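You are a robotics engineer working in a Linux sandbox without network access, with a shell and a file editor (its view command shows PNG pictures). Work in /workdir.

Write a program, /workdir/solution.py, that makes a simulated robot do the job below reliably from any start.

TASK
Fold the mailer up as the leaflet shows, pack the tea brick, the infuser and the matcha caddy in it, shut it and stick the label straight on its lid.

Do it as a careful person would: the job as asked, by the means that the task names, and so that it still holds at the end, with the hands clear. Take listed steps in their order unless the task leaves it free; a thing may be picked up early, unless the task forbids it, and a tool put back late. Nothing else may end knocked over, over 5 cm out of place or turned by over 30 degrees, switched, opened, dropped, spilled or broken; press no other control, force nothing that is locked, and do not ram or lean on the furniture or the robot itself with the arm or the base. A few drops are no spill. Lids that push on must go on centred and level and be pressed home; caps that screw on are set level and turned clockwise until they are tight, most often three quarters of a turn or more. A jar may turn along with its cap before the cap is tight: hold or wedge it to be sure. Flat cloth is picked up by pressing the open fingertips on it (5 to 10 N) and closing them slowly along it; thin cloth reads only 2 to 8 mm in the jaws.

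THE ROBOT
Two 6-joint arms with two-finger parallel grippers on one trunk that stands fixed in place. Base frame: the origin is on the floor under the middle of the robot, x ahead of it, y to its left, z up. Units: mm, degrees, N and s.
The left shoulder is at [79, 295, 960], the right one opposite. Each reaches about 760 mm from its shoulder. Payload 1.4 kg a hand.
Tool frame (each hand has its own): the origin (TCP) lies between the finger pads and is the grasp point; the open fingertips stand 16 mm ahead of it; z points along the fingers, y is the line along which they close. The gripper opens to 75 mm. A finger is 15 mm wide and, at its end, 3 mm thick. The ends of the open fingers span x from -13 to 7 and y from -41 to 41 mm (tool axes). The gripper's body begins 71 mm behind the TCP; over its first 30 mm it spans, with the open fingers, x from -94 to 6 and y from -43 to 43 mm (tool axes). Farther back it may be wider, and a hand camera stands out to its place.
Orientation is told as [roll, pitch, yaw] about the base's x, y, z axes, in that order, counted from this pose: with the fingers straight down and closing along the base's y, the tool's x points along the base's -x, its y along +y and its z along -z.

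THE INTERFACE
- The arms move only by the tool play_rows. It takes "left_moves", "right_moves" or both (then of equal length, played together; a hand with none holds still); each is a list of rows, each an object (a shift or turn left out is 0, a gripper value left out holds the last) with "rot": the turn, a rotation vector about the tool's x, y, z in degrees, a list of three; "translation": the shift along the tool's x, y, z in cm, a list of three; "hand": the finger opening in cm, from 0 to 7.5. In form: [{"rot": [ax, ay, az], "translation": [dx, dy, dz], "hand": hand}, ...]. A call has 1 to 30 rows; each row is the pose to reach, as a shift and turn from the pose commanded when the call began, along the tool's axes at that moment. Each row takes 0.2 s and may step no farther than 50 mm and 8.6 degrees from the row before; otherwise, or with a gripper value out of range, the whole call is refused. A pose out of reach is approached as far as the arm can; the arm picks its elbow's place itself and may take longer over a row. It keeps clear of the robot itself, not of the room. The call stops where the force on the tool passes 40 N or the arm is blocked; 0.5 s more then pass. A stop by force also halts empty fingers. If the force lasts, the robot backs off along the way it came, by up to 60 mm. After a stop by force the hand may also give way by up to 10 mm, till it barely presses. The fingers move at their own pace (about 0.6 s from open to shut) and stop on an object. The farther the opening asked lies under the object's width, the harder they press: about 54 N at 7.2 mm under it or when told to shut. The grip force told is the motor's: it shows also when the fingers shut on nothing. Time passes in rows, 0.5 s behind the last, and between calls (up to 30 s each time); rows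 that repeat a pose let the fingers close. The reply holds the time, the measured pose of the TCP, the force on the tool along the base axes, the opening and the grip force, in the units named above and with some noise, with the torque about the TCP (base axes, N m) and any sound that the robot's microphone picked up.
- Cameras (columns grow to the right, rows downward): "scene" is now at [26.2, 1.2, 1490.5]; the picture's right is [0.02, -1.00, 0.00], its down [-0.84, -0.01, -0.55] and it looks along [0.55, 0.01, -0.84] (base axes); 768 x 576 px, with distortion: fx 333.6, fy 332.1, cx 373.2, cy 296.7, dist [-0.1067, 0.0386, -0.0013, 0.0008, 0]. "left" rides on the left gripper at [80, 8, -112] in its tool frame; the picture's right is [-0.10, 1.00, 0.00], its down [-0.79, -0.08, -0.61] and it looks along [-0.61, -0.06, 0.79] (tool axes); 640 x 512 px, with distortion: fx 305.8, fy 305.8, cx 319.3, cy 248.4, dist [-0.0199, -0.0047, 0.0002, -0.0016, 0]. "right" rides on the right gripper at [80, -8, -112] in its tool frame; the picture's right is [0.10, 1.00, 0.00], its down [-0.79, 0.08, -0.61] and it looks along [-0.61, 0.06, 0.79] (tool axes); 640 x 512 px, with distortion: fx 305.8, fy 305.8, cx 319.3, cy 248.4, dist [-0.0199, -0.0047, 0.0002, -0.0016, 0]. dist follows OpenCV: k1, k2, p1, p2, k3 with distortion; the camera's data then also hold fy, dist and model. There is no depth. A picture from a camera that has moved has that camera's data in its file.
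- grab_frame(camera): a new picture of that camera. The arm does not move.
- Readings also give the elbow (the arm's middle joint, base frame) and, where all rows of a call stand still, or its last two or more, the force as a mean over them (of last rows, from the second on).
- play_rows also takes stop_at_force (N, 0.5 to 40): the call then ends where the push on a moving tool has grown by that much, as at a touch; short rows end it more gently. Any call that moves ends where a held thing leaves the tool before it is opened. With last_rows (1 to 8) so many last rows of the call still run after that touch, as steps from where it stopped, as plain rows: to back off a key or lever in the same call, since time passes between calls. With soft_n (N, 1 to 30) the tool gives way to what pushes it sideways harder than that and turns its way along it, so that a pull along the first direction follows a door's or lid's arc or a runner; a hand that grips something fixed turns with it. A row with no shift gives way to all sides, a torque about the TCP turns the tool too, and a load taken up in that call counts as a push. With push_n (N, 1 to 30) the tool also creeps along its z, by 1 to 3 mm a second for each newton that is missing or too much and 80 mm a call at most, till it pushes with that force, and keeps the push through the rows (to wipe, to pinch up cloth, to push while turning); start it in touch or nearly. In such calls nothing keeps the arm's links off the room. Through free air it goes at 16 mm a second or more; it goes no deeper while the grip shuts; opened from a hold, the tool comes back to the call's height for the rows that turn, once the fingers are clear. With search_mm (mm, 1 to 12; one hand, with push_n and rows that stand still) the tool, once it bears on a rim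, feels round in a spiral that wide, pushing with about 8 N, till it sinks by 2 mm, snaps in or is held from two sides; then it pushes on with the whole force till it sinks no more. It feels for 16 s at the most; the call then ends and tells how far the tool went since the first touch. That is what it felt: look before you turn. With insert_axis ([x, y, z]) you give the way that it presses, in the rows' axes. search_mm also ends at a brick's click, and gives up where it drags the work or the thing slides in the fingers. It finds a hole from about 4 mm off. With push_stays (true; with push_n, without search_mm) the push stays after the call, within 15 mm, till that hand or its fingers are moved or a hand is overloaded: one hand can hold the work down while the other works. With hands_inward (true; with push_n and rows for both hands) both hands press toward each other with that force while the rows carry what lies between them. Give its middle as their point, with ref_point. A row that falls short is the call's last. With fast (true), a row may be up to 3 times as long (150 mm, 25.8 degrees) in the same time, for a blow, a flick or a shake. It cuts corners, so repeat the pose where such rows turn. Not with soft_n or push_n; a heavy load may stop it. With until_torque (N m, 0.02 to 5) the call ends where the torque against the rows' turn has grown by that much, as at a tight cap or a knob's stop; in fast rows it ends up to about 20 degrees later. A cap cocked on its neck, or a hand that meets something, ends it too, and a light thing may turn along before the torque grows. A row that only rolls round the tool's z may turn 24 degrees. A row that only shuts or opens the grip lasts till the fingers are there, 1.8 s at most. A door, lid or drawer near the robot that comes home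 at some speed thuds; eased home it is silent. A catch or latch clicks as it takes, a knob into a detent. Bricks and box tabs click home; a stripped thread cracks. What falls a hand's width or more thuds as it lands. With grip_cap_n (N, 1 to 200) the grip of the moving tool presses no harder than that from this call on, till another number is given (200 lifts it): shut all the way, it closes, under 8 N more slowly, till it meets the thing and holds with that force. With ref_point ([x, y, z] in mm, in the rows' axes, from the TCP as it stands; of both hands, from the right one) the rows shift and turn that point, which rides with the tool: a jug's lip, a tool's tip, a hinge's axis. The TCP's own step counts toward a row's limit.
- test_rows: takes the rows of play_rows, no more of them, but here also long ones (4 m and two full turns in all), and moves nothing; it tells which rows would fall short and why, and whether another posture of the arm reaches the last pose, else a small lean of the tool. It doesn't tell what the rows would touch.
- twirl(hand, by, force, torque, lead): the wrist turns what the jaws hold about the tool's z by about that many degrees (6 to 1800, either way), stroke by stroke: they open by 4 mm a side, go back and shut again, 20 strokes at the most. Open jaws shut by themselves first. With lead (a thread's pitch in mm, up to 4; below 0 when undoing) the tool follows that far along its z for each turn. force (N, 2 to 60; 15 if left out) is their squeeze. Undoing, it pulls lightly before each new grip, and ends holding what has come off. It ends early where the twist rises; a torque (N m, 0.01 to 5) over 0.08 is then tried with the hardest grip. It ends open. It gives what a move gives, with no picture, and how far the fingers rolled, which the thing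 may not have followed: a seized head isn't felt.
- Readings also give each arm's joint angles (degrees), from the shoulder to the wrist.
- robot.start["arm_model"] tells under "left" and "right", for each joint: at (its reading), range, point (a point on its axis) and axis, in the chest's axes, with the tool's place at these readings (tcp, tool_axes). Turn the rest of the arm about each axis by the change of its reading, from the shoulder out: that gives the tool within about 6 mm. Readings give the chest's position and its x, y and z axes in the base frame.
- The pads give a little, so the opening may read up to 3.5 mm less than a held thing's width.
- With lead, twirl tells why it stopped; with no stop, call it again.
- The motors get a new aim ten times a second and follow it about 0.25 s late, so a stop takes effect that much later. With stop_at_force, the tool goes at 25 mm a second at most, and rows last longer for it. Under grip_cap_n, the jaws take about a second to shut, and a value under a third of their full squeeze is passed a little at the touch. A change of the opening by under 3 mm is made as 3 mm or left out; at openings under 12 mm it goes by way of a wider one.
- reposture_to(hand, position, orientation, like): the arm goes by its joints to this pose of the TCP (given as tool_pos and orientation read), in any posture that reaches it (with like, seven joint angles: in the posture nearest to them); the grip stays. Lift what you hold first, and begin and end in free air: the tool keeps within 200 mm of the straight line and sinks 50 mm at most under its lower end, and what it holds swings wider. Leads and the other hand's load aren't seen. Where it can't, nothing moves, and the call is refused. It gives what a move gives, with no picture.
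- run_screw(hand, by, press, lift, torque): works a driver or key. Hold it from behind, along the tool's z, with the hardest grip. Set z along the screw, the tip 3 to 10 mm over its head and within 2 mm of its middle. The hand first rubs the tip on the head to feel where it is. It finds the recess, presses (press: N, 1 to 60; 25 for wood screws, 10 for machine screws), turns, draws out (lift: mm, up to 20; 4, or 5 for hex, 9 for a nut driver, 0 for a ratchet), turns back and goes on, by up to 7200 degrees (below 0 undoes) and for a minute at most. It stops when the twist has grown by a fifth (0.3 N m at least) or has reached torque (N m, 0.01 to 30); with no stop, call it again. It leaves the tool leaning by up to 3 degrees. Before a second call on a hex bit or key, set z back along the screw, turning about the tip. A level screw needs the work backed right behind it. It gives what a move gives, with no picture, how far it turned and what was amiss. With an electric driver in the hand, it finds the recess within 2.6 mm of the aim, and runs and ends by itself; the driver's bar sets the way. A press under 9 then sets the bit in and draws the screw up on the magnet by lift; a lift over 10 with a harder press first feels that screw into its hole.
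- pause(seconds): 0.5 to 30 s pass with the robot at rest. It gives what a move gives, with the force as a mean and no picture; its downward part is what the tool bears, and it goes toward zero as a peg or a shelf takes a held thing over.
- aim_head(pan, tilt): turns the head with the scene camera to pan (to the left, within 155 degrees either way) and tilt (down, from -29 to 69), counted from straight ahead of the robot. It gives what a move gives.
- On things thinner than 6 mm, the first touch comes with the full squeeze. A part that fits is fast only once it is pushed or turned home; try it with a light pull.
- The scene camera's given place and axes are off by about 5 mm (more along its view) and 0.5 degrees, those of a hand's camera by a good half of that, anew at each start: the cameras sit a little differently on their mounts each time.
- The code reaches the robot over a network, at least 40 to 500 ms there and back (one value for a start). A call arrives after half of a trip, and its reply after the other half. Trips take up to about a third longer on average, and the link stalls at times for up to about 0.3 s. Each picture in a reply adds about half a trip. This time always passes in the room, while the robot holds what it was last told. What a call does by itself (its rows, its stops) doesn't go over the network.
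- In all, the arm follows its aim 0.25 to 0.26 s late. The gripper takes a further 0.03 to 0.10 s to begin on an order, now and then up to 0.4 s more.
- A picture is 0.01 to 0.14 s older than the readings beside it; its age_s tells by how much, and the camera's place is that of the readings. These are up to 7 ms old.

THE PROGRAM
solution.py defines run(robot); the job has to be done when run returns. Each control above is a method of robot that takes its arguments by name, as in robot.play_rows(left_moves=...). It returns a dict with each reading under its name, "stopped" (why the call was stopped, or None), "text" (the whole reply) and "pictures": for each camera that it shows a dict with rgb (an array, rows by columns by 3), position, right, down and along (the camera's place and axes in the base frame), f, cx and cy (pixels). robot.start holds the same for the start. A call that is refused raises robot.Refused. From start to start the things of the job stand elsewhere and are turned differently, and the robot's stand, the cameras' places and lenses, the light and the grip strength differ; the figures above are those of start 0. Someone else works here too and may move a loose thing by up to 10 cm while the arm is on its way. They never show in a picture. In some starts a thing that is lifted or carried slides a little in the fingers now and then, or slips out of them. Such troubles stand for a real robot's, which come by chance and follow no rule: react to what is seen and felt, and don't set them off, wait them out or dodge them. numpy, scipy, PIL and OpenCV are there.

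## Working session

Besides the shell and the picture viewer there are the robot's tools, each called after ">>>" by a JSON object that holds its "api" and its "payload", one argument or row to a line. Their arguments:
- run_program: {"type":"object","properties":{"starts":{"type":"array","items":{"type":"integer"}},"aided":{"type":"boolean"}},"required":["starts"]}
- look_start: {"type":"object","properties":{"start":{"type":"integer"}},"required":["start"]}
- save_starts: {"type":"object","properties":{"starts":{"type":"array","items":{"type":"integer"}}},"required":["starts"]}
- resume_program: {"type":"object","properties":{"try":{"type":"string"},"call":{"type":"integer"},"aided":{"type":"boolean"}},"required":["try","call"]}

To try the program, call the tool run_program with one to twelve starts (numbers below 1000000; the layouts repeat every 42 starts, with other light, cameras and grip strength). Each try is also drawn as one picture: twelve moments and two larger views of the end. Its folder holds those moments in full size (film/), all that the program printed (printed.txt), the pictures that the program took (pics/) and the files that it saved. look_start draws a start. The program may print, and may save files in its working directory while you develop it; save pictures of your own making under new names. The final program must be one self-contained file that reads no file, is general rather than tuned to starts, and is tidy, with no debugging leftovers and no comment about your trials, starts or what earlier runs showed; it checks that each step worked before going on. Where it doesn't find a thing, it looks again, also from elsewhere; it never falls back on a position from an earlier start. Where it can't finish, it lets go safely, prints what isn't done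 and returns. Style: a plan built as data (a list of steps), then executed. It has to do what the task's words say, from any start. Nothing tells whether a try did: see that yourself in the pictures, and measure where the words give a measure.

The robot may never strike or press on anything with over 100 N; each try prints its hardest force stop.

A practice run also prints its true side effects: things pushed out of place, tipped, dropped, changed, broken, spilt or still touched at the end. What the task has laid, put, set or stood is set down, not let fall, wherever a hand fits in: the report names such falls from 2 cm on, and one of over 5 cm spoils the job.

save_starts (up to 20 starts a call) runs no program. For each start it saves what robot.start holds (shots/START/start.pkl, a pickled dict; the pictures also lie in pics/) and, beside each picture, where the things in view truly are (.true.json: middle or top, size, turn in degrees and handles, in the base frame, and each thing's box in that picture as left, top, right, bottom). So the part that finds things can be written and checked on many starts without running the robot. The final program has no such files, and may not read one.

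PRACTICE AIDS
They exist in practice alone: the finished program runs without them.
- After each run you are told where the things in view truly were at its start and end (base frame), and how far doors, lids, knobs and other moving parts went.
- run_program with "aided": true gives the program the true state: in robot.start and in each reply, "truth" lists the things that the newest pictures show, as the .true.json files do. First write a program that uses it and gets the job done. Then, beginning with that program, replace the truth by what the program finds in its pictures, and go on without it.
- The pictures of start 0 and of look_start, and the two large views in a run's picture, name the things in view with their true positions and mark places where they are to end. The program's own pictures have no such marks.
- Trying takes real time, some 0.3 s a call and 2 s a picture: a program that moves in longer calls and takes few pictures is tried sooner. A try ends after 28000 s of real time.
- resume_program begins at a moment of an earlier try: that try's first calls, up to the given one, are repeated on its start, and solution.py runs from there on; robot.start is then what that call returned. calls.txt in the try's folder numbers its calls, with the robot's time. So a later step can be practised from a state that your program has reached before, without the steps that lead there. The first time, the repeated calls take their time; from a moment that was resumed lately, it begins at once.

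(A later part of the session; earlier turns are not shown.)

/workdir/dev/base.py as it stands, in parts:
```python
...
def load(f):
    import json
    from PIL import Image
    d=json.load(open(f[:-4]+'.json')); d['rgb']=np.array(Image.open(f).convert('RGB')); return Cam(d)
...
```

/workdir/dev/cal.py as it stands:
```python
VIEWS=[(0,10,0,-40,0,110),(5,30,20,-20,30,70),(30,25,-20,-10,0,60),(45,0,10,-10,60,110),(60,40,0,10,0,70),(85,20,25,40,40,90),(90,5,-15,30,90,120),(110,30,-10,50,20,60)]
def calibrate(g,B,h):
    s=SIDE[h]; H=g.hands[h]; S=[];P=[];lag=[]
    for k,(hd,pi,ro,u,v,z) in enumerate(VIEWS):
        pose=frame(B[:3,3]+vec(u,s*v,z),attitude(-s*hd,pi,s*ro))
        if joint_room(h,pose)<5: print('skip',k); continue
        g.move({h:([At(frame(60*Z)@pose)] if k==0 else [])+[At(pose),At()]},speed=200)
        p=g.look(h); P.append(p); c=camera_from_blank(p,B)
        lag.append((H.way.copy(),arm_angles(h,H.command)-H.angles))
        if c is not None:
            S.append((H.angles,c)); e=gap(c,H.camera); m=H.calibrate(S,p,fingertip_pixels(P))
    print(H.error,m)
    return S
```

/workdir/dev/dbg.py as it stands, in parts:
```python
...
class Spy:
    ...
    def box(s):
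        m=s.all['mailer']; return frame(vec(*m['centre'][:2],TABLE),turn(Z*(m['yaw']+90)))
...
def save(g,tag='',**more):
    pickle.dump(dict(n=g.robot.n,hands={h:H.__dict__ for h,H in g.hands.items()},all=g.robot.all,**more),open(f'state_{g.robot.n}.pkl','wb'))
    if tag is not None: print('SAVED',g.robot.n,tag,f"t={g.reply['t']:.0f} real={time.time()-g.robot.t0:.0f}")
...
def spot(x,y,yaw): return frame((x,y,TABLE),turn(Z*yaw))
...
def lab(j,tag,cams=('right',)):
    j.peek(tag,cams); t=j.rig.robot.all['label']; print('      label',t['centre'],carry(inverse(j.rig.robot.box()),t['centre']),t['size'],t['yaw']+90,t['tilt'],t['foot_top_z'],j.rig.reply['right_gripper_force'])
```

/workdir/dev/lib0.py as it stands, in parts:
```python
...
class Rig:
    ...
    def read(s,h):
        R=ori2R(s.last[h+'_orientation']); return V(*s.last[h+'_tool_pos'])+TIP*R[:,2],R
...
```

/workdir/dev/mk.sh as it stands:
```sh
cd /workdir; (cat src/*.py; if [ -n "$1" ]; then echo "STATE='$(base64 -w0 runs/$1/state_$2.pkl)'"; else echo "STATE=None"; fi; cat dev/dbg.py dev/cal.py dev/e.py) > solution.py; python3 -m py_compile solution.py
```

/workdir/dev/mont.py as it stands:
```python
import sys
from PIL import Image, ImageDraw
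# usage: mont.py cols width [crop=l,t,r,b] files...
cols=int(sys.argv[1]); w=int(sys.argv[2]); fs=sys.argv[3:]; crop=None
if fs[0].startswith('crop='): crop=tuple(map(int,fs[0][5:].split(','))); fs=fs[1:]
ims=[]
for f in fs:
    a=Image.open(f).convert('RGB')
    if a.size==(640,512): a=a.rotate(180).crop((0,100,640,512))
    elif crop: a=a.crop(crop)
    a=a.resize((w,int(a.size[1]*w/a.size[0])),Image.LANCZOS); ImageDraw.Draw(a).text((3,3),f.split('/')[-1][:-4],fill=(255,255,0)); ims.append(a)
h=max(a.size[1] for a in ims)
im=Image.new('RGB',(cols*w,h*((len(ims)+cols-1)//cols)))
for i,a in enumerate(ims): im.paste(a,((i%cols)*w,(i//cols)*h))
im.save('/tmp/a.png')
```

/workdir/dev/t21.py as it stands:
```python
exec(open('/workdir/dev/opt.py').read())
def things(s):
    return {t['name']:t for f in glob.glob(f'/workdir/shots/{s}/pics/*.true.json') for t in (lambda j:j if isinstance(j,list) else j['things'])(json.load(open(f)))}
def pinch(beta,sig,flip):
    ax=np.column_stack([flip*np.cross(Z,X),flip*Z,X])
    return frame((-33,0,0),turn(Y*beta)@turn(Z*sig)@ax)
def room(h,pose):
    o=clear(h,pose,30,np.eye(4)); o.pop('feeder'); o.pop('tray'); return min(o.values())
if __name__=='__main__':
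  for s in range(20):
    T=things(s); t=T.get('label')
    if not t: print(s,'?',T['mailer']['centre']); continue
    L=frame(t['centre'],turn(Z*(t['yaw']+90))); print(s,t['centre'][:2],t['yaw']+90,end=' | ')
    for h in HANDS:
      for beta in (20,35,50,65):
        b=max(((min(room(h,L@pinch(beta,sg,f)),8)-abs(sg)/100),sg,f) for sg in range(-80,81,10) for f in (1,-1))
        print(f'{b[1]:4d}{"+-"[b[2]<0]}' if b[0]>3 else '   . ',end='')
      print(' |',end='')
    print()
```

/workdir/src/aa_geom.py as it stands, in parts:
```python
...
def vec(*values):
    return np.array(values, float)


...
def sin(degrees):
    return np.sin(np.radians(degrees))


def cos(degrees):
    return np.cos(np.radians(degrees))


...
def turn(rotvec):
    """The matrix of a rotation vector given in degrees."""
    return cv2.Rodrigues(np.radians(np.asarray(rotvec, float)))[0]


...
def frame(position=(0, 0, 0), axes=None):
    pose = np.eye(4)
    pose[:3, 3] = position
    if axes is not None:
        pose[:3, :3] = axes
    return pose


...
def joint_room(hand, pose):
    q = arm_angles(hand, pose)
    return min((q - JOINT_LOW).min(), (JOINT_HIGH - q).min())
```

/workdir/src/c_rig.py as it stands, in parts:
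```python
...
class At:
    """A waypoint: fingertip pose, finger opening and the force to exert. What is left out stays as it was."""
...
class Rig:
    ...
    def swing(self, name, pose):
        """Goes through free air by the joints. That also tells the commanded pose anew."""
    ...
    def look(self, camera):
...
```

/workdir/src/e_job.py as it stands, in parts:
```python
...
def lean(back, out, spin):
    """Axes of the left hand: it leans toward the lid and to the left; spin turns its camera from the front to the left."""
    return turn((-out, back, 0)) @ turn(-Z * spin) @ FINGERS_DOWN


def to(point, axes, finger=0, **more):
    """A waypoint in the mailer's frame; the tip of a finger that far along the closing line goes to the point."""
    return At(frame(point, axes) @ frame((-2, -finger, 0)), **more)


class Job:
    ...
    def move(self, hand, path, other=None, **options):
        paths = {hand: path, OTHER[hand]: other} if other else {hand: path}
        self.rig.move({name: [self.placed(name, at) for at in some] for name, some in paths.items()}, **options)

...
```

View /tmp/a.png

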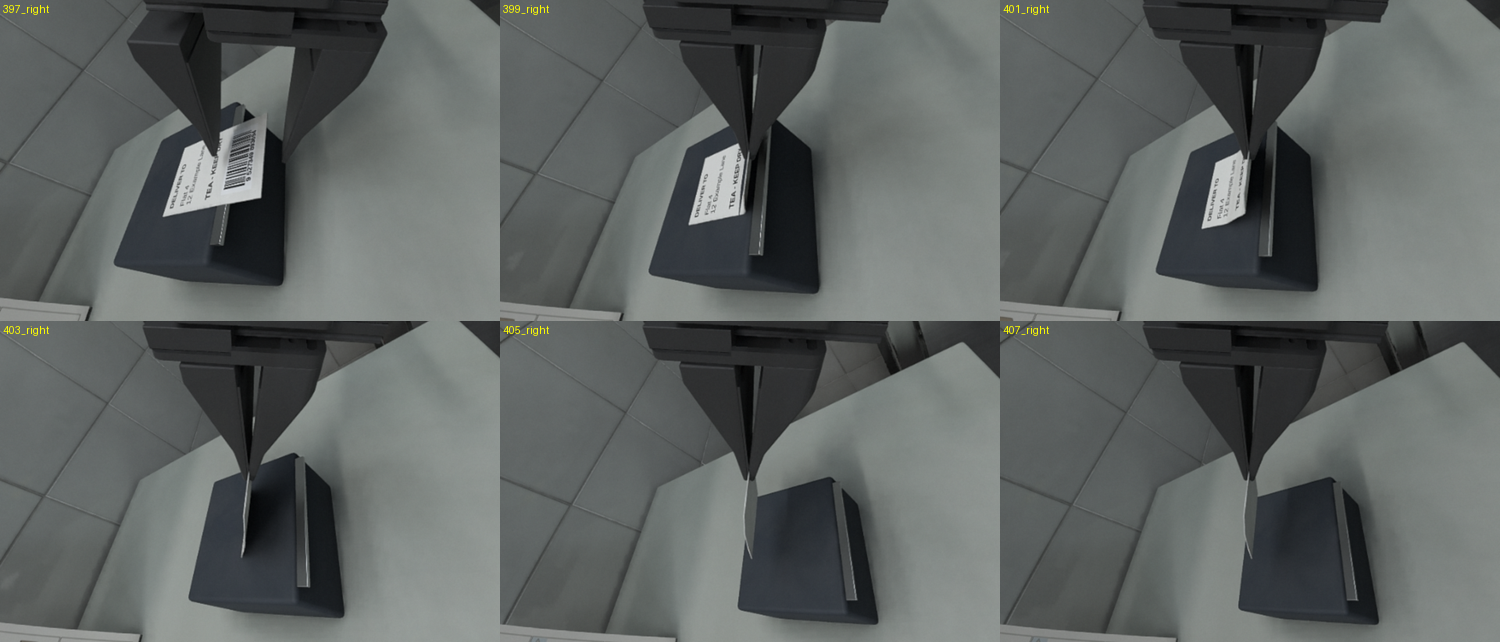

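```bash
cd /workdir && ls runs/069_start1/film; python3 -c "
from PIL import Image
a=Image.open('runs/069_start1/film.png'); print(a.size); w,h=a.size; a=a.crop((0,h-620,w,h)); b=Image.open('runs/069_start1/pics/394_right.png').rotate(180).crop((30,160,300,330)).resize((985,620),Image.LANCZOS)
c=Image.new('RGB',(w,1240)); c.paste(a,(0,0)); c.paste(b,(0,620)); c.save('/tmp/a.png')"; grep -o '"name": "[a-z ]*"' -h shots/*/pics/*.true.json | sort | uniq -c; python3 -c "
import json;d=json.load(open('/workdir/shots/1/pics/000_scene.true.json'));print({k:v for k,v in d.items() if k!='things'})"
```

```text
00_524s.png
01_524s.png
02_551s.png
03_551s.png
04_551s.png
05_558s.png
06_558s.png
07_558s.png
08_558s.png
09_558s.png
10_565s.png
11_565s.png
(1280, 1000)
     60 "name": "infuser"
     18 "name": "label feeder"
     60 "name": "label"
     27 "name": "mailer back wall"
     45 "name": "mailer front wall"
     60 "name": "mailer inside"
      9 "name": "mailer left back ear"
     42 "name": "mailer left front ear"
     36 "name": "mailer left inner wall"
      3 "name": "mailer left lid wing"
     42 "name": "mailer left outer wall"
     30 "name": "mailer left wall top"
      3 "name": "mailer lid"
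     45 "name": "mailer right back ear"
     57 "name": "mailer right front ear"
     57 "name": "mailer right inner wall"
     12 "name": "mailer right lid wing"
     57 "name": "mailer right outer wall"
     54 "name": "mailer right wall top"
     60 "name": "mailer"
     60 "name": "matcha caddy"
     36 "name": "order tray"
     60 "name": "tea brick"
{'time_s': 0.0}
```

View /tmp/a.png

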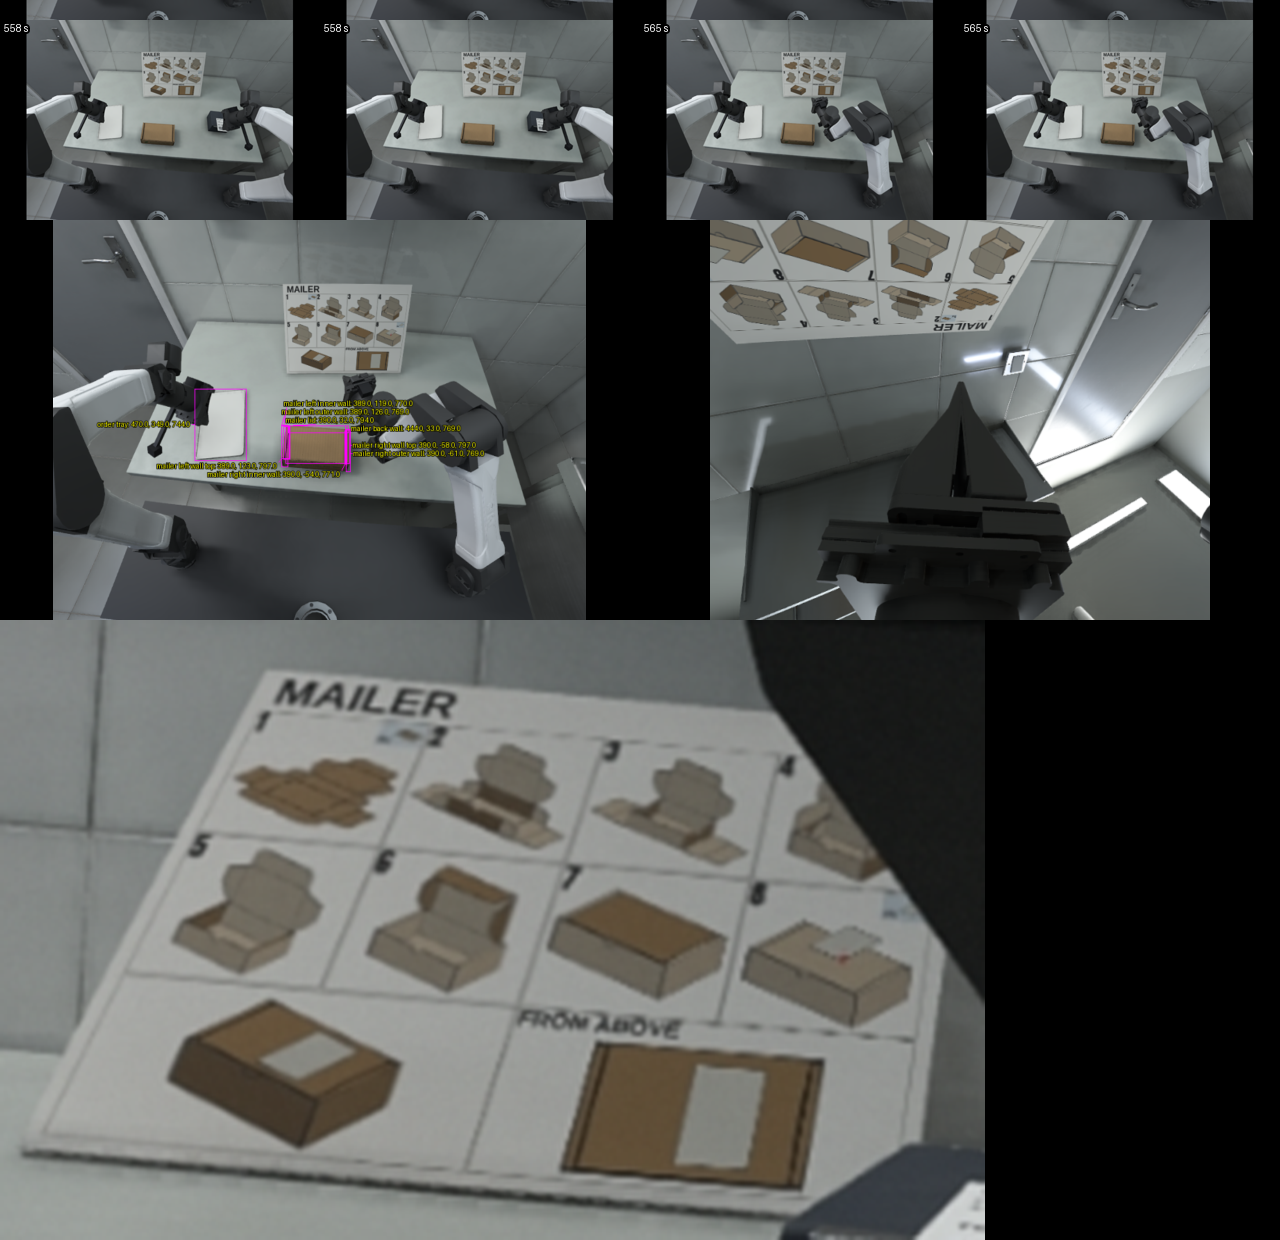

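```bash
cd /workdir && cat > dev/e.py <<'E'
def go(j):
    g=j.rig
    def lay(beta,angle,up=0,back=0,**more):
        return At(j.box@frame((44.5-back-76*cos(angle),-20,56+up+76*sin(angle)),turn(Y*beta)@np.column_stack([Y,Z,X]))@frame((-1,0,0)),**more)
    print([joint_room('right',lay(b,6).pose) for b in (20,30,40,50)])
    g.move({'right':[lay(50,54,60),lay(50,54,8)]}); lab(j,'over')
    g.move({'right':[lay(50,54,-1),lay(45,35)]},speed=30); lab(j,'touch')
    g.move({'right':[lay(40,12)]},speed=30); lab(j,'laid')
    ax=lean(0,45,0)
    j.move('left',[to((30,60,130),ax),to((30,-20,68),ax),to((30,-20,56),ax,speed=30),At(push=-4*Z)]); lab(j,'pinned',('right','left'))
    g.move({'right':[At(grip=14)]}); lab(j,'open',('right','left'))
    g.move({'right':[lay(40,10,0,30)]},speed=30); lab(j,'out',('right','left'))
    g.move({'right':[lay(45,10,40,50)]}); 
    j.move('left',[At(push=0),to((30,-20,80),ax)]); lab(j,'free',('right','left'))
E
sh dev/mk.sh 070_start1 344
```

```text
(no output)
```

>>> {"api": "resume_program", "payload": {
  "try": "070_start1",
  "call": 344,
  "aided": true
}}

```text
start 1: the program ran to its end; ended at 575 s after 0 calls; force stops 0; side effects: to label is still touched; picture: runs/071_start1/film.png
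truly, at the start (base frame, mm): mailer middle [392.0, -33.0, 741.0], turned -89.0 degrees; tea brick middle [466.0, 345.0, 755.0], turned -75.0 degrees; mailer inside top [396.0, -33.0, 743.0], turned -89.0 degrees; infuser middle [546.0, 365.0, 757.0], turned -79.0 degrees; matcha caddy middle [386.0, 338.0, 757.0], turned -79.0 degrees; label middle [458.0, -340.0, 815.0], turned -92.0 degrees; label feeder middle [498.0, -341.0, 777.0], turned -92.0 degrees; mailer right inner wall middle [396.0, -215.0, 741.0], turned to 0.0 degrees (shut 90.0, open 0.0); mailer right wall top middle [395.0, -185.0, 741.0], turned to 0.0 degrees (shut 90.0, open 0.0); order tray middle [470.0, 349.0, 744.0], turned -79.0 degrees; mailer right front ear middle [313.0, -149.0, 741.0], turned to -0.0 degrees (shut 90.0, open 0.0); mailer right outer wall middle [395.0, -154.0, 741.0], turned to -0.0 degrees (shut 90.0, open 0.0); mailer right back ear middle [476.0, -146.0, 741.0], turned to 0.0 degrees (shut 90.0, open 0.0); mailer front wall middle [309.0, -35.0, 741.0], turned to 0.0 degrees (shut 90.0, open 0.0)
truly, at the end (base frame, mm): mailer middle [389.0, 32.0, 741.0], turned -90.0 degrees; label middle [474.0, -340.0, 899.0], turned -91.0 degrees; label feeder middle [498.0, -341.0, 777.0], turned -92.0 degrees; order tray middle [470.0, 349.0, 744.0], turned -79.0 degrees; mailer left wall top middle [389.0, 123.0, 797.0], turned to 82.0 degrees (shut 90.0, open 0.0); mailer left outer wall middle [389.0, 126.0, 769.0], turned to 89.5 degrees (shut 90.0, open 0.0); mailer left inner wall middle [389.0, 119.0, 770.0], turned to 97.2 degrees (shut 90.0, open 0.0); mailer lid middle [390.0, 32.0, 794.0], turned to 91.2 degrees (shut 90.0, open 0.0); mailer right wall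 top middle [390.0, -58.0, 797.0], turned to 81.3 degrees (shut 90.0, open 0.0); mailer front wall middle [334.0, 32.0, 769.0], turned to 89.2 degrees (shut 90.0, open 0.0); mailer tuck flap middle [337.0, 32.0, 768.0], turned to 88.3 degrees (shut 90.0, open 0.0); mailer back wall middle [444.0, 33.0, 769.0], turned to 91.2 degrees (shut 90.0, open 0.0); mailer right outer wall middle [390.0, -61.0, 769.0], turned to 89.6 degrees (shut 90.0, open 0.0); mailer right inner wall middle [390.0, -54.0, 771.0], turned to 97.9 degrees (shut 90.0, open 0.0)
truly, parts that move: mailer right inner wall turns from 90 (shut) to 0 (open) degrees: 0 at the start, 0 to 97.9 on the way, 97.9 at the end; mailer right wall top turns from 90 (shut) to 0 (open) degrees: 0 at the start, 0 to 81.3 on the way, 81.3 at the end; mailer right front ear turns from 90 (shut) to 0 (open) degrees: -0 at the start, -0 to -0 on the way, -0 at the end; mailer right outer wall turns from 90 (shut) to 0 (open) degrees: -0 at the start, -0 to 89.6 on the way, 89.6 at the end; mailer right back ear turns from 90 (shut) to 0 (open) degrees: 0 at the start, 0 to 0 on the way, 0 at the end; mailer front wall turns from 90 (shut) to 0 (open) degrees: 0 at the start, 0 to 89.2 on the way, 89.2 at the end; mailer left wall top turns from 90 (shut) to 0 (open) degrees: 82 at the start, 82 to 82 on the way, 82 at the end; mailer left outer wall turns from 90 (shut) to 0 (open) degrees: 89.5 at the start, 89.5 to 89.5 on the way, 89.5 at the end
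```

```bash
cd /workdir && sh dev/l; python3 dev/mont.py 4 400 $(ls runs/071_start1/pics/*t.png | tail -11)
```

```text
== runs/071_start1
[np.float64(-7.80151778477304), np.float64(-15.630409795248255), np.float64(-19.318740549705666), np.float64(-20.534607450010185)]
Traceback (most recent call last):
  File "solution.py", line 596, in move
    played, short = self.play({name: some[done:done + 30] for name, some in rows.items()}, options)
                    ~~~~~~~~~^^^^^^^^^^^^^^^^^^^^^^^^^^^^^^^^^^^^^^^^^^^^^^^^^^^^^^^^^^^^^^^^^^^^^^
  File "solution.py", line 603, in play
    states = {name: list(self.hands[name].follow(some)) for name, some in rows.items()}
                    ~~~~^^^^^^^^^^^^^^^^^^^^^^^^^^^^^^^
  File "solution.py", line 515, in follow
    raise Trouble(f"the {self.name} hand cannot reach {at.pose[:3, 3].round()}")
<run_path>.Trouble: the right hand cannot reach [405. -77. 919.]
```

View /tmp/a.png

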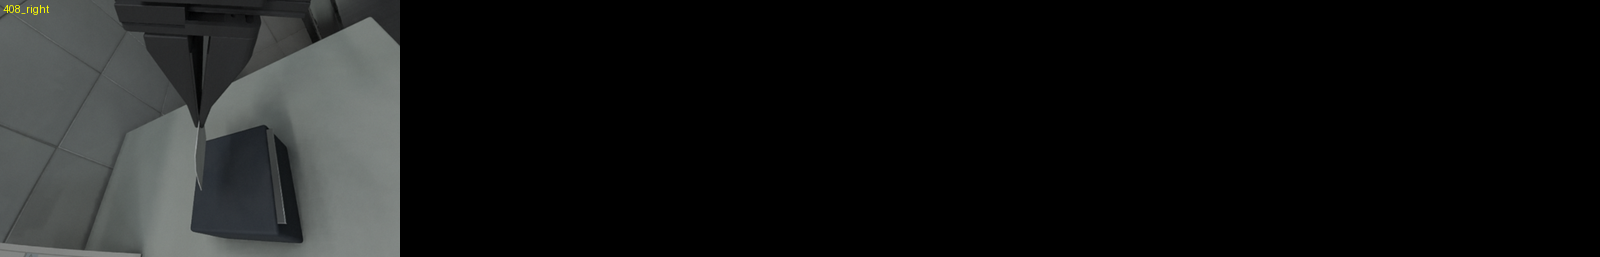

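```bash
cd /workdir && cat > dev/t22.py <<'E'
__name__='x'
exec(open('/workdir/dev/t21.py').read())
for f in (1,-1):
  for sg in range(-40,61,10):
    print(f,sg,[round(min(room('right',spot(*b)@frame((0,-20,68))@pinch(beta,sg,f)) for b in ((385,30,0),(410,0,3),(385,0,-3)))) for beta in (30,40,50,60)],end=' pick ')
    for s in range(20):
        t=things(s)['label']; L=frame(t['centre'],turn(Z*(t['yaw']+90)))
        ok=[b for b in (40,50,60,70) if min(room('right',L@frame(d)@pinch(b,sg,f)@frame((0,0,z))) for d,z in (((0,0,0),0),((0,0,0),-35),((20,0,80),0)))>3]; print(ok[0]//10 if ok else '.',end='')
    print()
E
python3 dev/t22.py
```

```text
1 -40 [-46, -58, -58, -58] pick .4474...4.6..55.65..
1 -30 [-56, -61, -56, -48] pick .4474...4.54556.455.
1 -20 [-57, -50, -44, -39] pick .4464...4.44545.446.
1 -10 [-36, -35, -33, -30] pick .4464...4.44545.4465
1 0 [-19, -22, -23, -22] pick .4464.5.4744544.4455
1 10 [-7, -12, -14, -15] pick .4444.6.454444454455
1 20 [1, -4, -7, -9] pick .4444.64454444454445
1 30 [-8, 1, -3, -5] pick 44444.54454444454444
1 40 [-17, 5, 1, -3] pick 4444.74444444445.444
1 50 [-11, 5, 2, -2] pick 4444.74444.44444..44
1 60 [-10, 0, 2, -3] pick 444...4444.44..4..44
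-1 -40 [-36, -31, -31, -39] pick .4474.4.445444446444
-1 -30 [12, 13, 10, 5] pick 4447.44444644454.544
-1 -20 [7, 35, 33, 27] pick 4447.44444644554.544
-1 -10 [8, 37, 48, 45] pick 4447.44444745554.554
-1 0 [5, 37, 52, 61] pick 444..44444.45454..54
-1 10 [5, 37, 49, 57] pick 444..45444.45.74..65
-1 20 [4, 34, 40, 47] pick 444..45444.45..4..55
-1 30 [3, 27, 32, 38] pick 444..56465.4...5...5
-1 40 [2, 21, 25, 31] pick 4.4..664.5.4...5...5
-1 50 [-12, 14, 20, 25] pick 4....764.5.....5...7
-1 60 [-24, 2, 17, 22] pick 4......4.4.....5....
```

```bash
cd /workdir && cat > dev/t22.py <<'E'
__name__='x'
exec(open('/workdir/dev/t21.py').read())
for s in (4,16,10,3,(450,-400,38),(330,-400,35),(290,-250,0),(290,-300,-30)):
    if isinstance(s,int): t=things(s)['label']; L=frame(t['centre'],turn(Z*(t['yaw']+90)))
    else: L=frame((*s[:2],815),turn(Z*s[2]))
    print(s,end=': ')
    for b in (50,60,70,80):
        for sg in (-30,-15,0):
            ok=[r for r in range(0,50,3) if min(room('right',L@frame(d)@pinch(b,sg,-1)@frame((0,0,z),turn(Z*r))) for d,z in (((0,0,0),0),((0,0,0),-35),((20,0,80),0)))>3]
            print(ok[0] if ok else '.',end=' ')
        print('|',end=' ')
    print()
print([(things(s)['label']['yaw']-things(s)['mailer']['yaw']) for s in range(20)])
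E
python3 dev/t22.py
```

```text
4: 3 12 24 | 3 12 21 | 3 9 21 | 3 9 15 | 
16: 21 12 27 | 3 12 24 | 3 9 21 | 3 9 18 | 
10: 12 0 15 | 0 0 12 | 0 0 9 | 0 0 6 | 
3: . . 36 | 24 24 12 | 0 0 6 | 0 0 3 | 
(450, -400, 38): 18 30 42 | 18 27 39 | 21 27 36 | 21 24 30 | 
(330, -400, 35): . 45 . | . 39 . | 21 33 42 | 21 27 36 | 
(290, -250, 0): . . . | 0 0 0 | 0 0 0 | 0 0 0 | 
(290, -300, -30): 0 0 9 | 0 0 0 | 0 0 0 | 0 0 0 | 
[-32.0, -3.0, 9.0, -13.0, 37.0, -6.0, 1.0, -4.0, 1.0, -30.0, 39.0, 12.0, -24.0, 31.0, -5.0, -17.0, 45.0, 1.0, -6.0, -23.0]
```

```bash
cd /workdir && cat > dev/e.py <<'E'
def pinch(tilt,slant,roll=0): return turn(Y*tilt)@turn(Z*slant)@np.column_stack([-Y,-Z,X])@turn(Z*roll)
def go(j):
    g=j.rig; g.look('scene'); t=g.robot.all['label']; L=frame(t['centre'],turn(Z*(t['yaw']+90))); SL=-30
    P=L@frame((-28,5,3),pinch(70,SL,10))@frame((-1,0,0))
    g.move({'right':[At(grip=44)]}); g.swing('right',P@frame(-40*Z)); g.move({'right':[At(P,speed=50)]}); lab(j,'at')
    g.move({'right':[At(grip=20,rows=2),At(grip=0,rows=4)]}); lab(j,'pinched')
    g.move({'right':[At(frame(L[:3,:3]@vec(10,0,40))@P),At(frame(L[:3,:3]@vec(30,0,90))@P)]},speed=40); lab(j,'up')
    def lay(beta,angle,up=0,back=0,**more):
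        return At(j.box@frame((44.5-back-74*cos(angle),-15,56+up+74*sin(angle)),pinch(beta,SL))@frame((-1,0,0)),**more)
    g.move({'right':[lay(50,54,50),lay(50,54,8)]}); lab(j,'over',('right','left','scene'))
    g.move({'right':[lay(50,54,-1),lay(45,35)]},speed=30); lab(j,'touch')
    g.move({'right':[lay(40,12)]},speed=30); lab(j,'laid')
    ax=lean(10,45,0)
    j.move('left',[to((30,60,130),ax),to((30,-20,68),ax),to((30,-20,56),ax,speed=30),At(push=-4*Z)]); lab(j,'pinned',('right','left'))
    g.move({'right':[At(grip=14)]}); lab(j,'open',('right','left'))
    g.move({'right':[lay(40,10,0,30)]},speed=30); lab(j,'out',('right','left'))
    g.move({'right':[lay(45,10,40,50)]}); 
    j.move('left',[At(push=0),to((30,-20,80),ax)]); lab(j,'free',('right','left'))
E
sh dev/mk.sh 068_start1 329
```

```text
(no output)
```

>>> {"api": "resume_program", "payload": {
  "try": "068_start1",
  "call": 329,
  "aided": true
}}

```text
start 1: the program ran to its end; ended at 568 s after 9 calls; force stops 0; side effects: none; picture: runs/072_start1/film.png
truly, at the start (base frame, mm): mailer middle [392.0, -33.0, 741.0], turned -89.0 degrees; tea brick middle [466.0, 345.0, 755.0], turned -75.0 degrees; mailer inside top [396.0, -33.0, 743.0], turned -89.0 degrees; infuser middle [546.0, 365.0, 757.0], turned -79.0 degrees; matcha caddy middle [386.0, 338.0, 757.0], turned -79.0 degrees; label middle [458.0, -340.0, 815.0], turned -92.0 degrees; label feeder middle [498.0, -341.0, 777.0], turned -92.0 degrees; mailer right inner wall middle [396.0, -215.0, 741.0], turned to 0.0 degrees (shut 90.0, open 0.0); mailer right wall top middle [395.0, -185.0, 741.0], turned to 0.0 degrees (shut 90.0, open 0.0); order tray middle [470.0, 349.0, 744.0], turned -79.0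 degrees; mailer right front ear middle [313.0, -149.0, 741.0], turned to -0.0 degrees (shut 90.0, open 0.0); mailer right outer wall middle [395.0, -154.0, 741.0], turned to -0.0 degrees (shut 90.0, open 0.0); mailer right back ear middle [476.0, -146.0, 741.0], turned to 0.0 degrees (shut 90.0, open 0.0); mailer front wall middle [309.0, -35.0, 741.0], turned to 0.0 degrees (shut 90.0, open 0.0)
truly, at the end (base frame, mm): mailer middle [389.0, 32.0, 741.0], turned -90.0 degrees; label middle [473.0, -342.0, 815.0], turned -97.0 degrees; label feeder middle [498.0, -341.0, 777.0], turned -92.0 degrees; order tray middle [470.0, 349.0, 744.0], turned -79.0 degrees; mailer left wall top middle [389.0, 123.0, 797.0], turned to 82.0 degrees (shut 90.0, open 0.0); mailer left outer wall middle [389.0, 126.0, 769.0], turned to 89.5 degrees (shut 90.0, open 0.0); mailer left inner wall middle [389.0, 119.0, 770.0], turned to 97.2 degrees (shut 90.0, open 0.0); mailer right wall top middle [390.0, -58.0, 797.0], turned to 81.3 degrees (shut 90.0, open 0.0); mailer lid middle [390.0, 32.0, 794.0], turned to 91.2 degrees (shut 90.0, open 0.0); mailer right outer wall middle [390.0, -61.0, 769.0], turned to 89.6 degrees (shut 90.0, open 0.0); mailer right inner wall middle [390.0, -54.0, 771.0], turned to 97.9 degrees (shut 90.0, open 0.0); mailer right lid wing middle [390.0, -50.0, 774.0], turned to 88.9 degrees (shut 90.0, open 0.0); mailer front wall middle [334.0, 32.0, 769.0], turned to 89.2 degrees (shut 90.0, open 0.0); mailer tuck flap middle [337.0, 32.0, 768.0], turned to 88.3 degrees (shut 90.0, open 0.0); mailer back wall middle [444.0, 33.0, 769.0], turned to 91.2 degrees (shut 90.0, open 0.0)
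truly, parts that move: mailer right inner wall turns from 90 (shut) to 0 (open) degrees: 0 at the start, 0 to 97.9 on the way, 97.9 at the end; mailer right wall top turns from 90 (shut) to 0 (open) degrees: 0 at the start, 0 to 81.3 on the way, 81.3 at the end; mailer right front ear turns from 90 (shut) to 0 (open) degrees: -0 at the start, -0 to -0 on the way, -0 at the end; mailer right outer wall turns from 90 (shut) to 0 (open) degrees: -0 at the start, -0 to 89.6 on the way, 89.6 at the end; mailer right back ear turns from 90 (shut) to 0 (open) degrees: 0 at the start, 0 to 0 on the way, 0 at the end; mailer front wall turns from 90 (shut) to 0 (open) degrees: 0 at the start, 0 to 89.2 on the way, 89.2 at the end; mailer left wall top turns from 90 (shut) to 0 (open) degrees: 82 at the start, 82 to 82 on the way, 82 at the end; mailer left outer wall turns from 90 (shut) to 0 (open) degrees: 89.5 at the start, 89.5 to 89.5 on the way, 89.5 at the end
```

```bash
cd /workdir && sh dev/l; python3 dev/mont.py 4 400 $(ls runs/072_start1/pics/*t.png | tail -16)
```

```text
== runs/072_start1
    l[-11 289 148]d[-2 -1 -2]F[-3 -1 -1]g0.0 r[ 39 -367  74]d[-2 -1 -3]F[-3 -0 1]g44.2
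334 at f=89 b=91 l=91 t=88 lo=90 lt=82 li=97 ro=90 rt=81 ri=98 (389, 32, 741, 0, 0)
      label [458.0, -340.0, 815.0] [  69. -372.   75.] [58.0, 86.0, 0.0] -2.0 0 [814.0, 816.0] 0.1
    l[-11 289 149]d[-2 -1 -1]F[-3 -1 -1]g0.0 r[ 37 -368  75]d[-5 -3 -2]F[-1 -0 1]g0.0
336 pinched f=89 b=91 l=91 t=88 lo=90 lt=82 li=97 ro=90 rt=81 ri=98 (389, 32, 741, 0, 0)
      label [473.0, -342.0, 816.0] [  84. -374.   76.] [58.0, 86.0, 0.0] -7.0 0 [815.0, 816.0] 41.6
    l[-10 289 149]d[-1 -1 -1]F[-2 -1 -1]g0.0 r[ 71 -366 169]d[-1 0 1]F[-0 0 -2]g0.0
338 up f=89 b=91 l=91 t=88 lo=90 lt=82 li=97 ro=90 rt=81 ri=98 rw=89 (389, 32, 741, 0, 0)
      label [473.0, -342.0, 815.0] [  84. -374.   75.] [58.0, 86.0, 0.0] -7.0 0 [815.0, 816.0] 41.6
Traceback (most recent call last):
  File "solution.py", line 596, in move
    played, short = self.play({name: some[done:done + 30] for name, some in rows.items()}, options)
                    ~~~~~~~~~^^^^^^^^^^^^^^^^^^^^^^^^^^^^^^^^^^^^^^^^^^^^^^^^^^^^^^^^^^^^^^^^^^^^^^
  File "solution.py", line 603, in play
    states = {name: list(self.hands[name].follow(some)) for name, some in rows.items()}
                    ~~~~^^^^^^^^^^^^^^^^^^^^^^^^^^^^^^^
  File "solution.py", line 515, in follow
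    raise Trouble(f"the {self.name} hand cannot reach {at.pose[:3, 3].round()}")
<run_path>.Trouble: the right hand cannot reach [390.  18. 905.]
```

View /tmp/a.png

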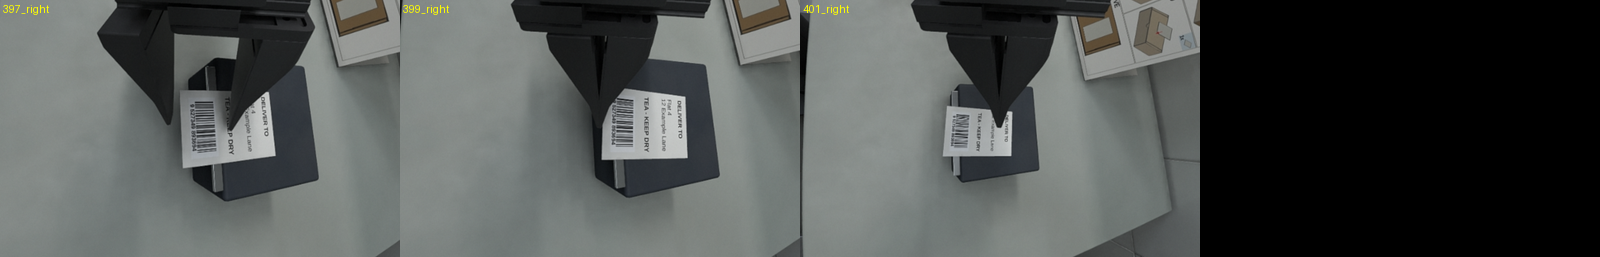

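```bash
cd /workdir && python3 - <<'E'
s=open('dev/e.py').read()
a=s.index("; SL=-30"); b=s.index("    def lay")
s=s[:a]+'''; SL=-15
    def under(x,z,w,**more): return At(L@frame((x-43,0,z),pinch(60,SL,20))@frame((2,-w/2,13)),grip=w,**more)
    g.move({'right':[At(grip=44)]}); g.swing('right',under(-22,30,44).pose); g.move({'right':[under(-5,-5,44),under(0,-3,44)]},speed=50); lab(j,'at')
    g.move({'right':[under(2,20,44)]},speed=30); lab(j,'lifted')
    g.move({'right':[under(2,20,w) for w in (36,28,20,13,0)]+[At(rows=2)]}); lab(j,'pinched')
    g.move({'right':[under(12,55,0),under(32,105,0)]},speed=40); lab(j,'up')
'''+s[b:]
open('dev/e.py','w').write(s)
E
sh dev/mk.sh 068_start1 329
```

```text
(no output)
```

>>> {"api": "resume_program", "payload": {
  "try": "068_start1",
  "call": 329,
  "aided": true
}}

```text
start 1: the program ran to its end; ended at 588 s after 32 calls; force stops 0; side effects: none; picture: runs/073_start1/film.png
truly, at the start (base frame, mm): mailer middle [392.0, -33.0, 741.0], turned -89.0 degrees; tea brick middle [466.0, 345.0, 755.0], turned -75.0 degrees; mailer inside top [396.0, -33.0, 743.0], turned -89.0 degrees; infuser middle [546.0, 365.0, 757.0], turned -79.0 degrees; matcha caddy middle [386.0, 338.0, 757.0], turned -79.0 degrees; label middle [458.0, -340.0, 815.0], turned -92.0 degrees; label feeder middle [498.0, -341.0, 777.0], turned -92.0 degrees; mailer right inner wall middle [396.0, -215.0, 741.0], turned to 0.0 degrees (shut 90.0, open 0.0); mailer right wall top middle [395.0, -185.0, 741.0], turned to 0.0 degrees (shut 90.0, open 0.0); order tray middle [470.0, 349.0, 744.0], turned -79.0 degrees; mailer right front ear middle [313.0, -149.0, 741.0], turned to -0.0 degrees (shut 90.0, open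 0.0); mailer right outer wall middle [395.0, -154.0, 741.0], turned to -0.0 degrees (shut 90.0, open 0.0); mailer right back ear middle [476.0, -146.0, 741.0], turned to 0.0 degrees (shut 90.0, open 0.0); mailer front wall middle [309.0, -35.0, 741.0], turned to 0.0 degrees (shut 90.0, open 0.0)
truly, at the end (base frame, mm): mailer middle [388.0, 32.0, 741.0], turned -90.0 degrees; label middle [391.0, 24.0, 796.0], turned -89.0 degrees; mailer lid middle [388.0, 32.0, 794.0], turned to 91.2 degrees (shut 90.0, open 0.0); mailer back wall middle [443.0, 33.0, 769.0], turned to 91.2 degrees (shut 90.0, open 0.0); mailer right wall top middle [388.0, -58.0, 797.0], turned to 81.3 degrees (shut 90.0, open 0.0); mailer front wall middle [332.0, 32.0, 769.0], turned to 89.3 degrees (shut 90.0, open 0.0); mailer right lid wing middle [388.0, -50.0, 774.0], turned to 88.9 degrees (shut 90.0, open 0.0); mailer tuck flap middle [335.0, 32.0, 768.0], turned to 88.3 degrees (shut 90.0, open 0.0); mailer right inner wall middle [388.0, -54.0, 771.0], turned to 97.9 degrees (shut 90.0, open 0.0); mailer left wall top middle [387.0, 123.0, 797.0], turned to 82.0 degrees (shut 90.0, open 0.0); mailer right outer wall middle [388.0, -61.0, 769.0], turned to 89.6 degrees (shut 90.0, open 0.0); mailer left lid wing middle [387.0, 115.0, 774.0], turned to 88.9 degrees (shut 90.0, open 0.0); mailer left inner wall middle [387.0, 119.0, 770.0], turned to 97.2 degrees (shut 90.0, open 0.0); mailer right front ear middle [357.0, -58.0, 768.0], turned to 89.5 degrees (shut 90.0, open 0.0); mailer left outer wall middle [387.0, 126.0, 769.0], turned to 89.5 degrees (shut 90.0, open 0.0); order tray middle [470.0, 349.0, 744.0], turned -79.0 degrees
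truly, parts that move: mailer right inner wall turns from 90 (shut) to 0 (open) degrees: 0 at the start, 0 to 97.9 on the way, 97.9 at the end; mailer right wall top turns from 90 (shut) to 0 (open) degrees: 0 at the start, 0 to 81.3 on the way, 81.3 at the end; mailer right front ear turns from 90 (shut) to 0 (open) degrees: -0 at the start, -0 to 89.5 on the way, 89.5 at the end; mailer right outer wall turns from 90 (shut) to 0 (open) degrees: -0 at the start, -0 to 89.6 on the way, 89.6 at the end; mailer right back ear turns from 90 (shut) to 0 (open) degrees: 0 at the start, 0 to 0 on the way, 0 at the end; mailer front wall turns from 90 (shut) to 0 (open) degrees: 0 at the start, 0 to 89.3 on the way, 89.3 at the end; mailer left wall top turns from 90 (shut) to 0 (open) degrees: 82 at the start, 82 to 82 on the way, 82 at the end; mailer left outer wall turns from 90 (shut) to 0 (open) degrees: 89.5 at the start, 89.5 to 89.5 on the way, 89.5 at the end
```

```bash
cd /workdir && sh dev/l | sed 's/f=8.*(/(/'; python3 dev/mont.py 4 400 $(ls runs/073_start1/pics/*t.png | tail -16)
```

```text
== runs/073_start1
    l[-11 289 148]d[-2 -1 -2]F[-3 -1 -1]g0.0 r[ 41 -384  68]d[-7 -1 -5]F[-6 0 0]g44.4
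334 at (389, 32, 741, 0, 0)
      label [458.0, -340.0, 815.0] [  69. -372.   75.] [58.0, 86.0, 0.0] -2.0 0 [814.0, 816.0] 0.1
    l[-11 289 148]d[-2 -1 -2]F[-3 -1 -1]g0.0 r[ 48 -384  97]d[-2 0 1]F[-0 -0 -4]g44.2
336 lifted (389, 32, 741, 0, 0)
      label [461.0, -340.0, 826.0] [  72. -372.   86.] [58.0, 86.0, 0.0] -2.0 0 [815.0, 836.0] 0.1
    l[-10 289 149]d[-1 -1 -1]F[-3 -2 -2]g0.0 r[ 38 -378  93]d[ 5 -2 8]F[2 1 2]g0.2
338 pinched (389, 32, 741, 0, 0)
      label [462.0, -345.0, 830.0] [  73. -377.   90.] [58.0, 86.0, 0.0] -16.0 9 [813.0, 846.0] 53.5
    l[-10 289 149]d[-1 -1 -1]F[-3 -2 -1]g0.0 r[ 63 -375 169]d[-0 2 -0]F[ 0 1 -3]g0.2
340 up (389, 32, 741, 0, 0)
      label [475.0, -335.0, 882.0] [  86. -367.  142.] [58.0, 86.0, 0.0] -18.0 60 [840.0, 923.0] 53.3
    l[-10 289 149]d[-1 -1 -1]F[-2 -1 -1]g0.0 r[ 2 -12 121]d[ 1 2 -2]F[-0 -2 2]g0.2
344 over (389, 32, 741, 0, 0)
      label [411.0, 28.0, 834.0] [22. -4. 94.] [58.0, 86.0, 0.0] 1.0 55 [799.0, 869.0] 53.5
    l[-10 289 149]d[-1 -1 -1]F[-2 -1 -1]g0.0 r[-15 -16 98]d[ 0 -2 -1]F[ 2 4 -0]g0.2
346 touch (389, 32, 741, 0, 0)
      label [403.0, 25.0, 821.0] [14. -7. 81.] [58.0, 86.0, 0.0] 1.0 31 [798.0, 844.0] 53.9
    l[-10 289 149]d[-1 -1 -1]F[-3 -0 -1]g0.0 r[-26 -16 72]d[ 2 -2 1]F[1 1 1]g0.2
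348 laid (389, 32, 741, 0, 0)
      label [396.0, 24.0, 808.0] [ 7. -8. 68.] [58.0, 86.0, 0.0] 1.0 2 [798.0, 818.0] 53.2
    l[ 30 -18 57]d[-2 2 2]F[ 2 -0 6]g0.0 r[-27 -16 71]d[ 1 -2 -0]F[ 0 -4 2]g0.2
351 pinned (388, 32, 741, 0, 0)
      label [395.0, 24.0, 806.0] [ 7. -8. 66.] [58.0, 86.0, 0.0] 1.0 1 [796.0, 816.0] 54.3
    l[ 30 -19 57]d[-2 1 2]F[-0 0 7]g0.0 r[-27 -16 68]d[ 0 -2 -3]F[1 1 1]g14.3
354 open (388, 32, 741, 0, 0)
      label [392.0, 24.0, 803.0] [ 4. -8. 63.] [58.0, 86.0, 0.0] 1.0 1 [796.0, 809.0] 0.1
    l[ 30 -19 57]d[-2 1 2]F[0 0 6]g0.0 r[-58 -15 68]d[-0 -1 -1]F[ 1 4 -1]g14.3
357 out (388, 32, 741, 0, 0)
      label [391.0, 24.0, 797.0] [ 3. -8. 57.] [58.0, 86.0, 0.0] 1.0 1 [796.0, 799.0] 0.1
    l[ 26 -19 78]d[-6 1 -2]F[-2 2 -1]g0.0 r[-78 -16 107]d[ 1 -2 -1]F[ 0 -1 -2]g14.3
361 free (388, 32, 741, 0, 0)
      label [391.0, 24.0, 796.0] [ 3. -8. 56.] [58.0, 86.0, 0.0] 1.0 2 [794.0, 799.0] 0.1
```

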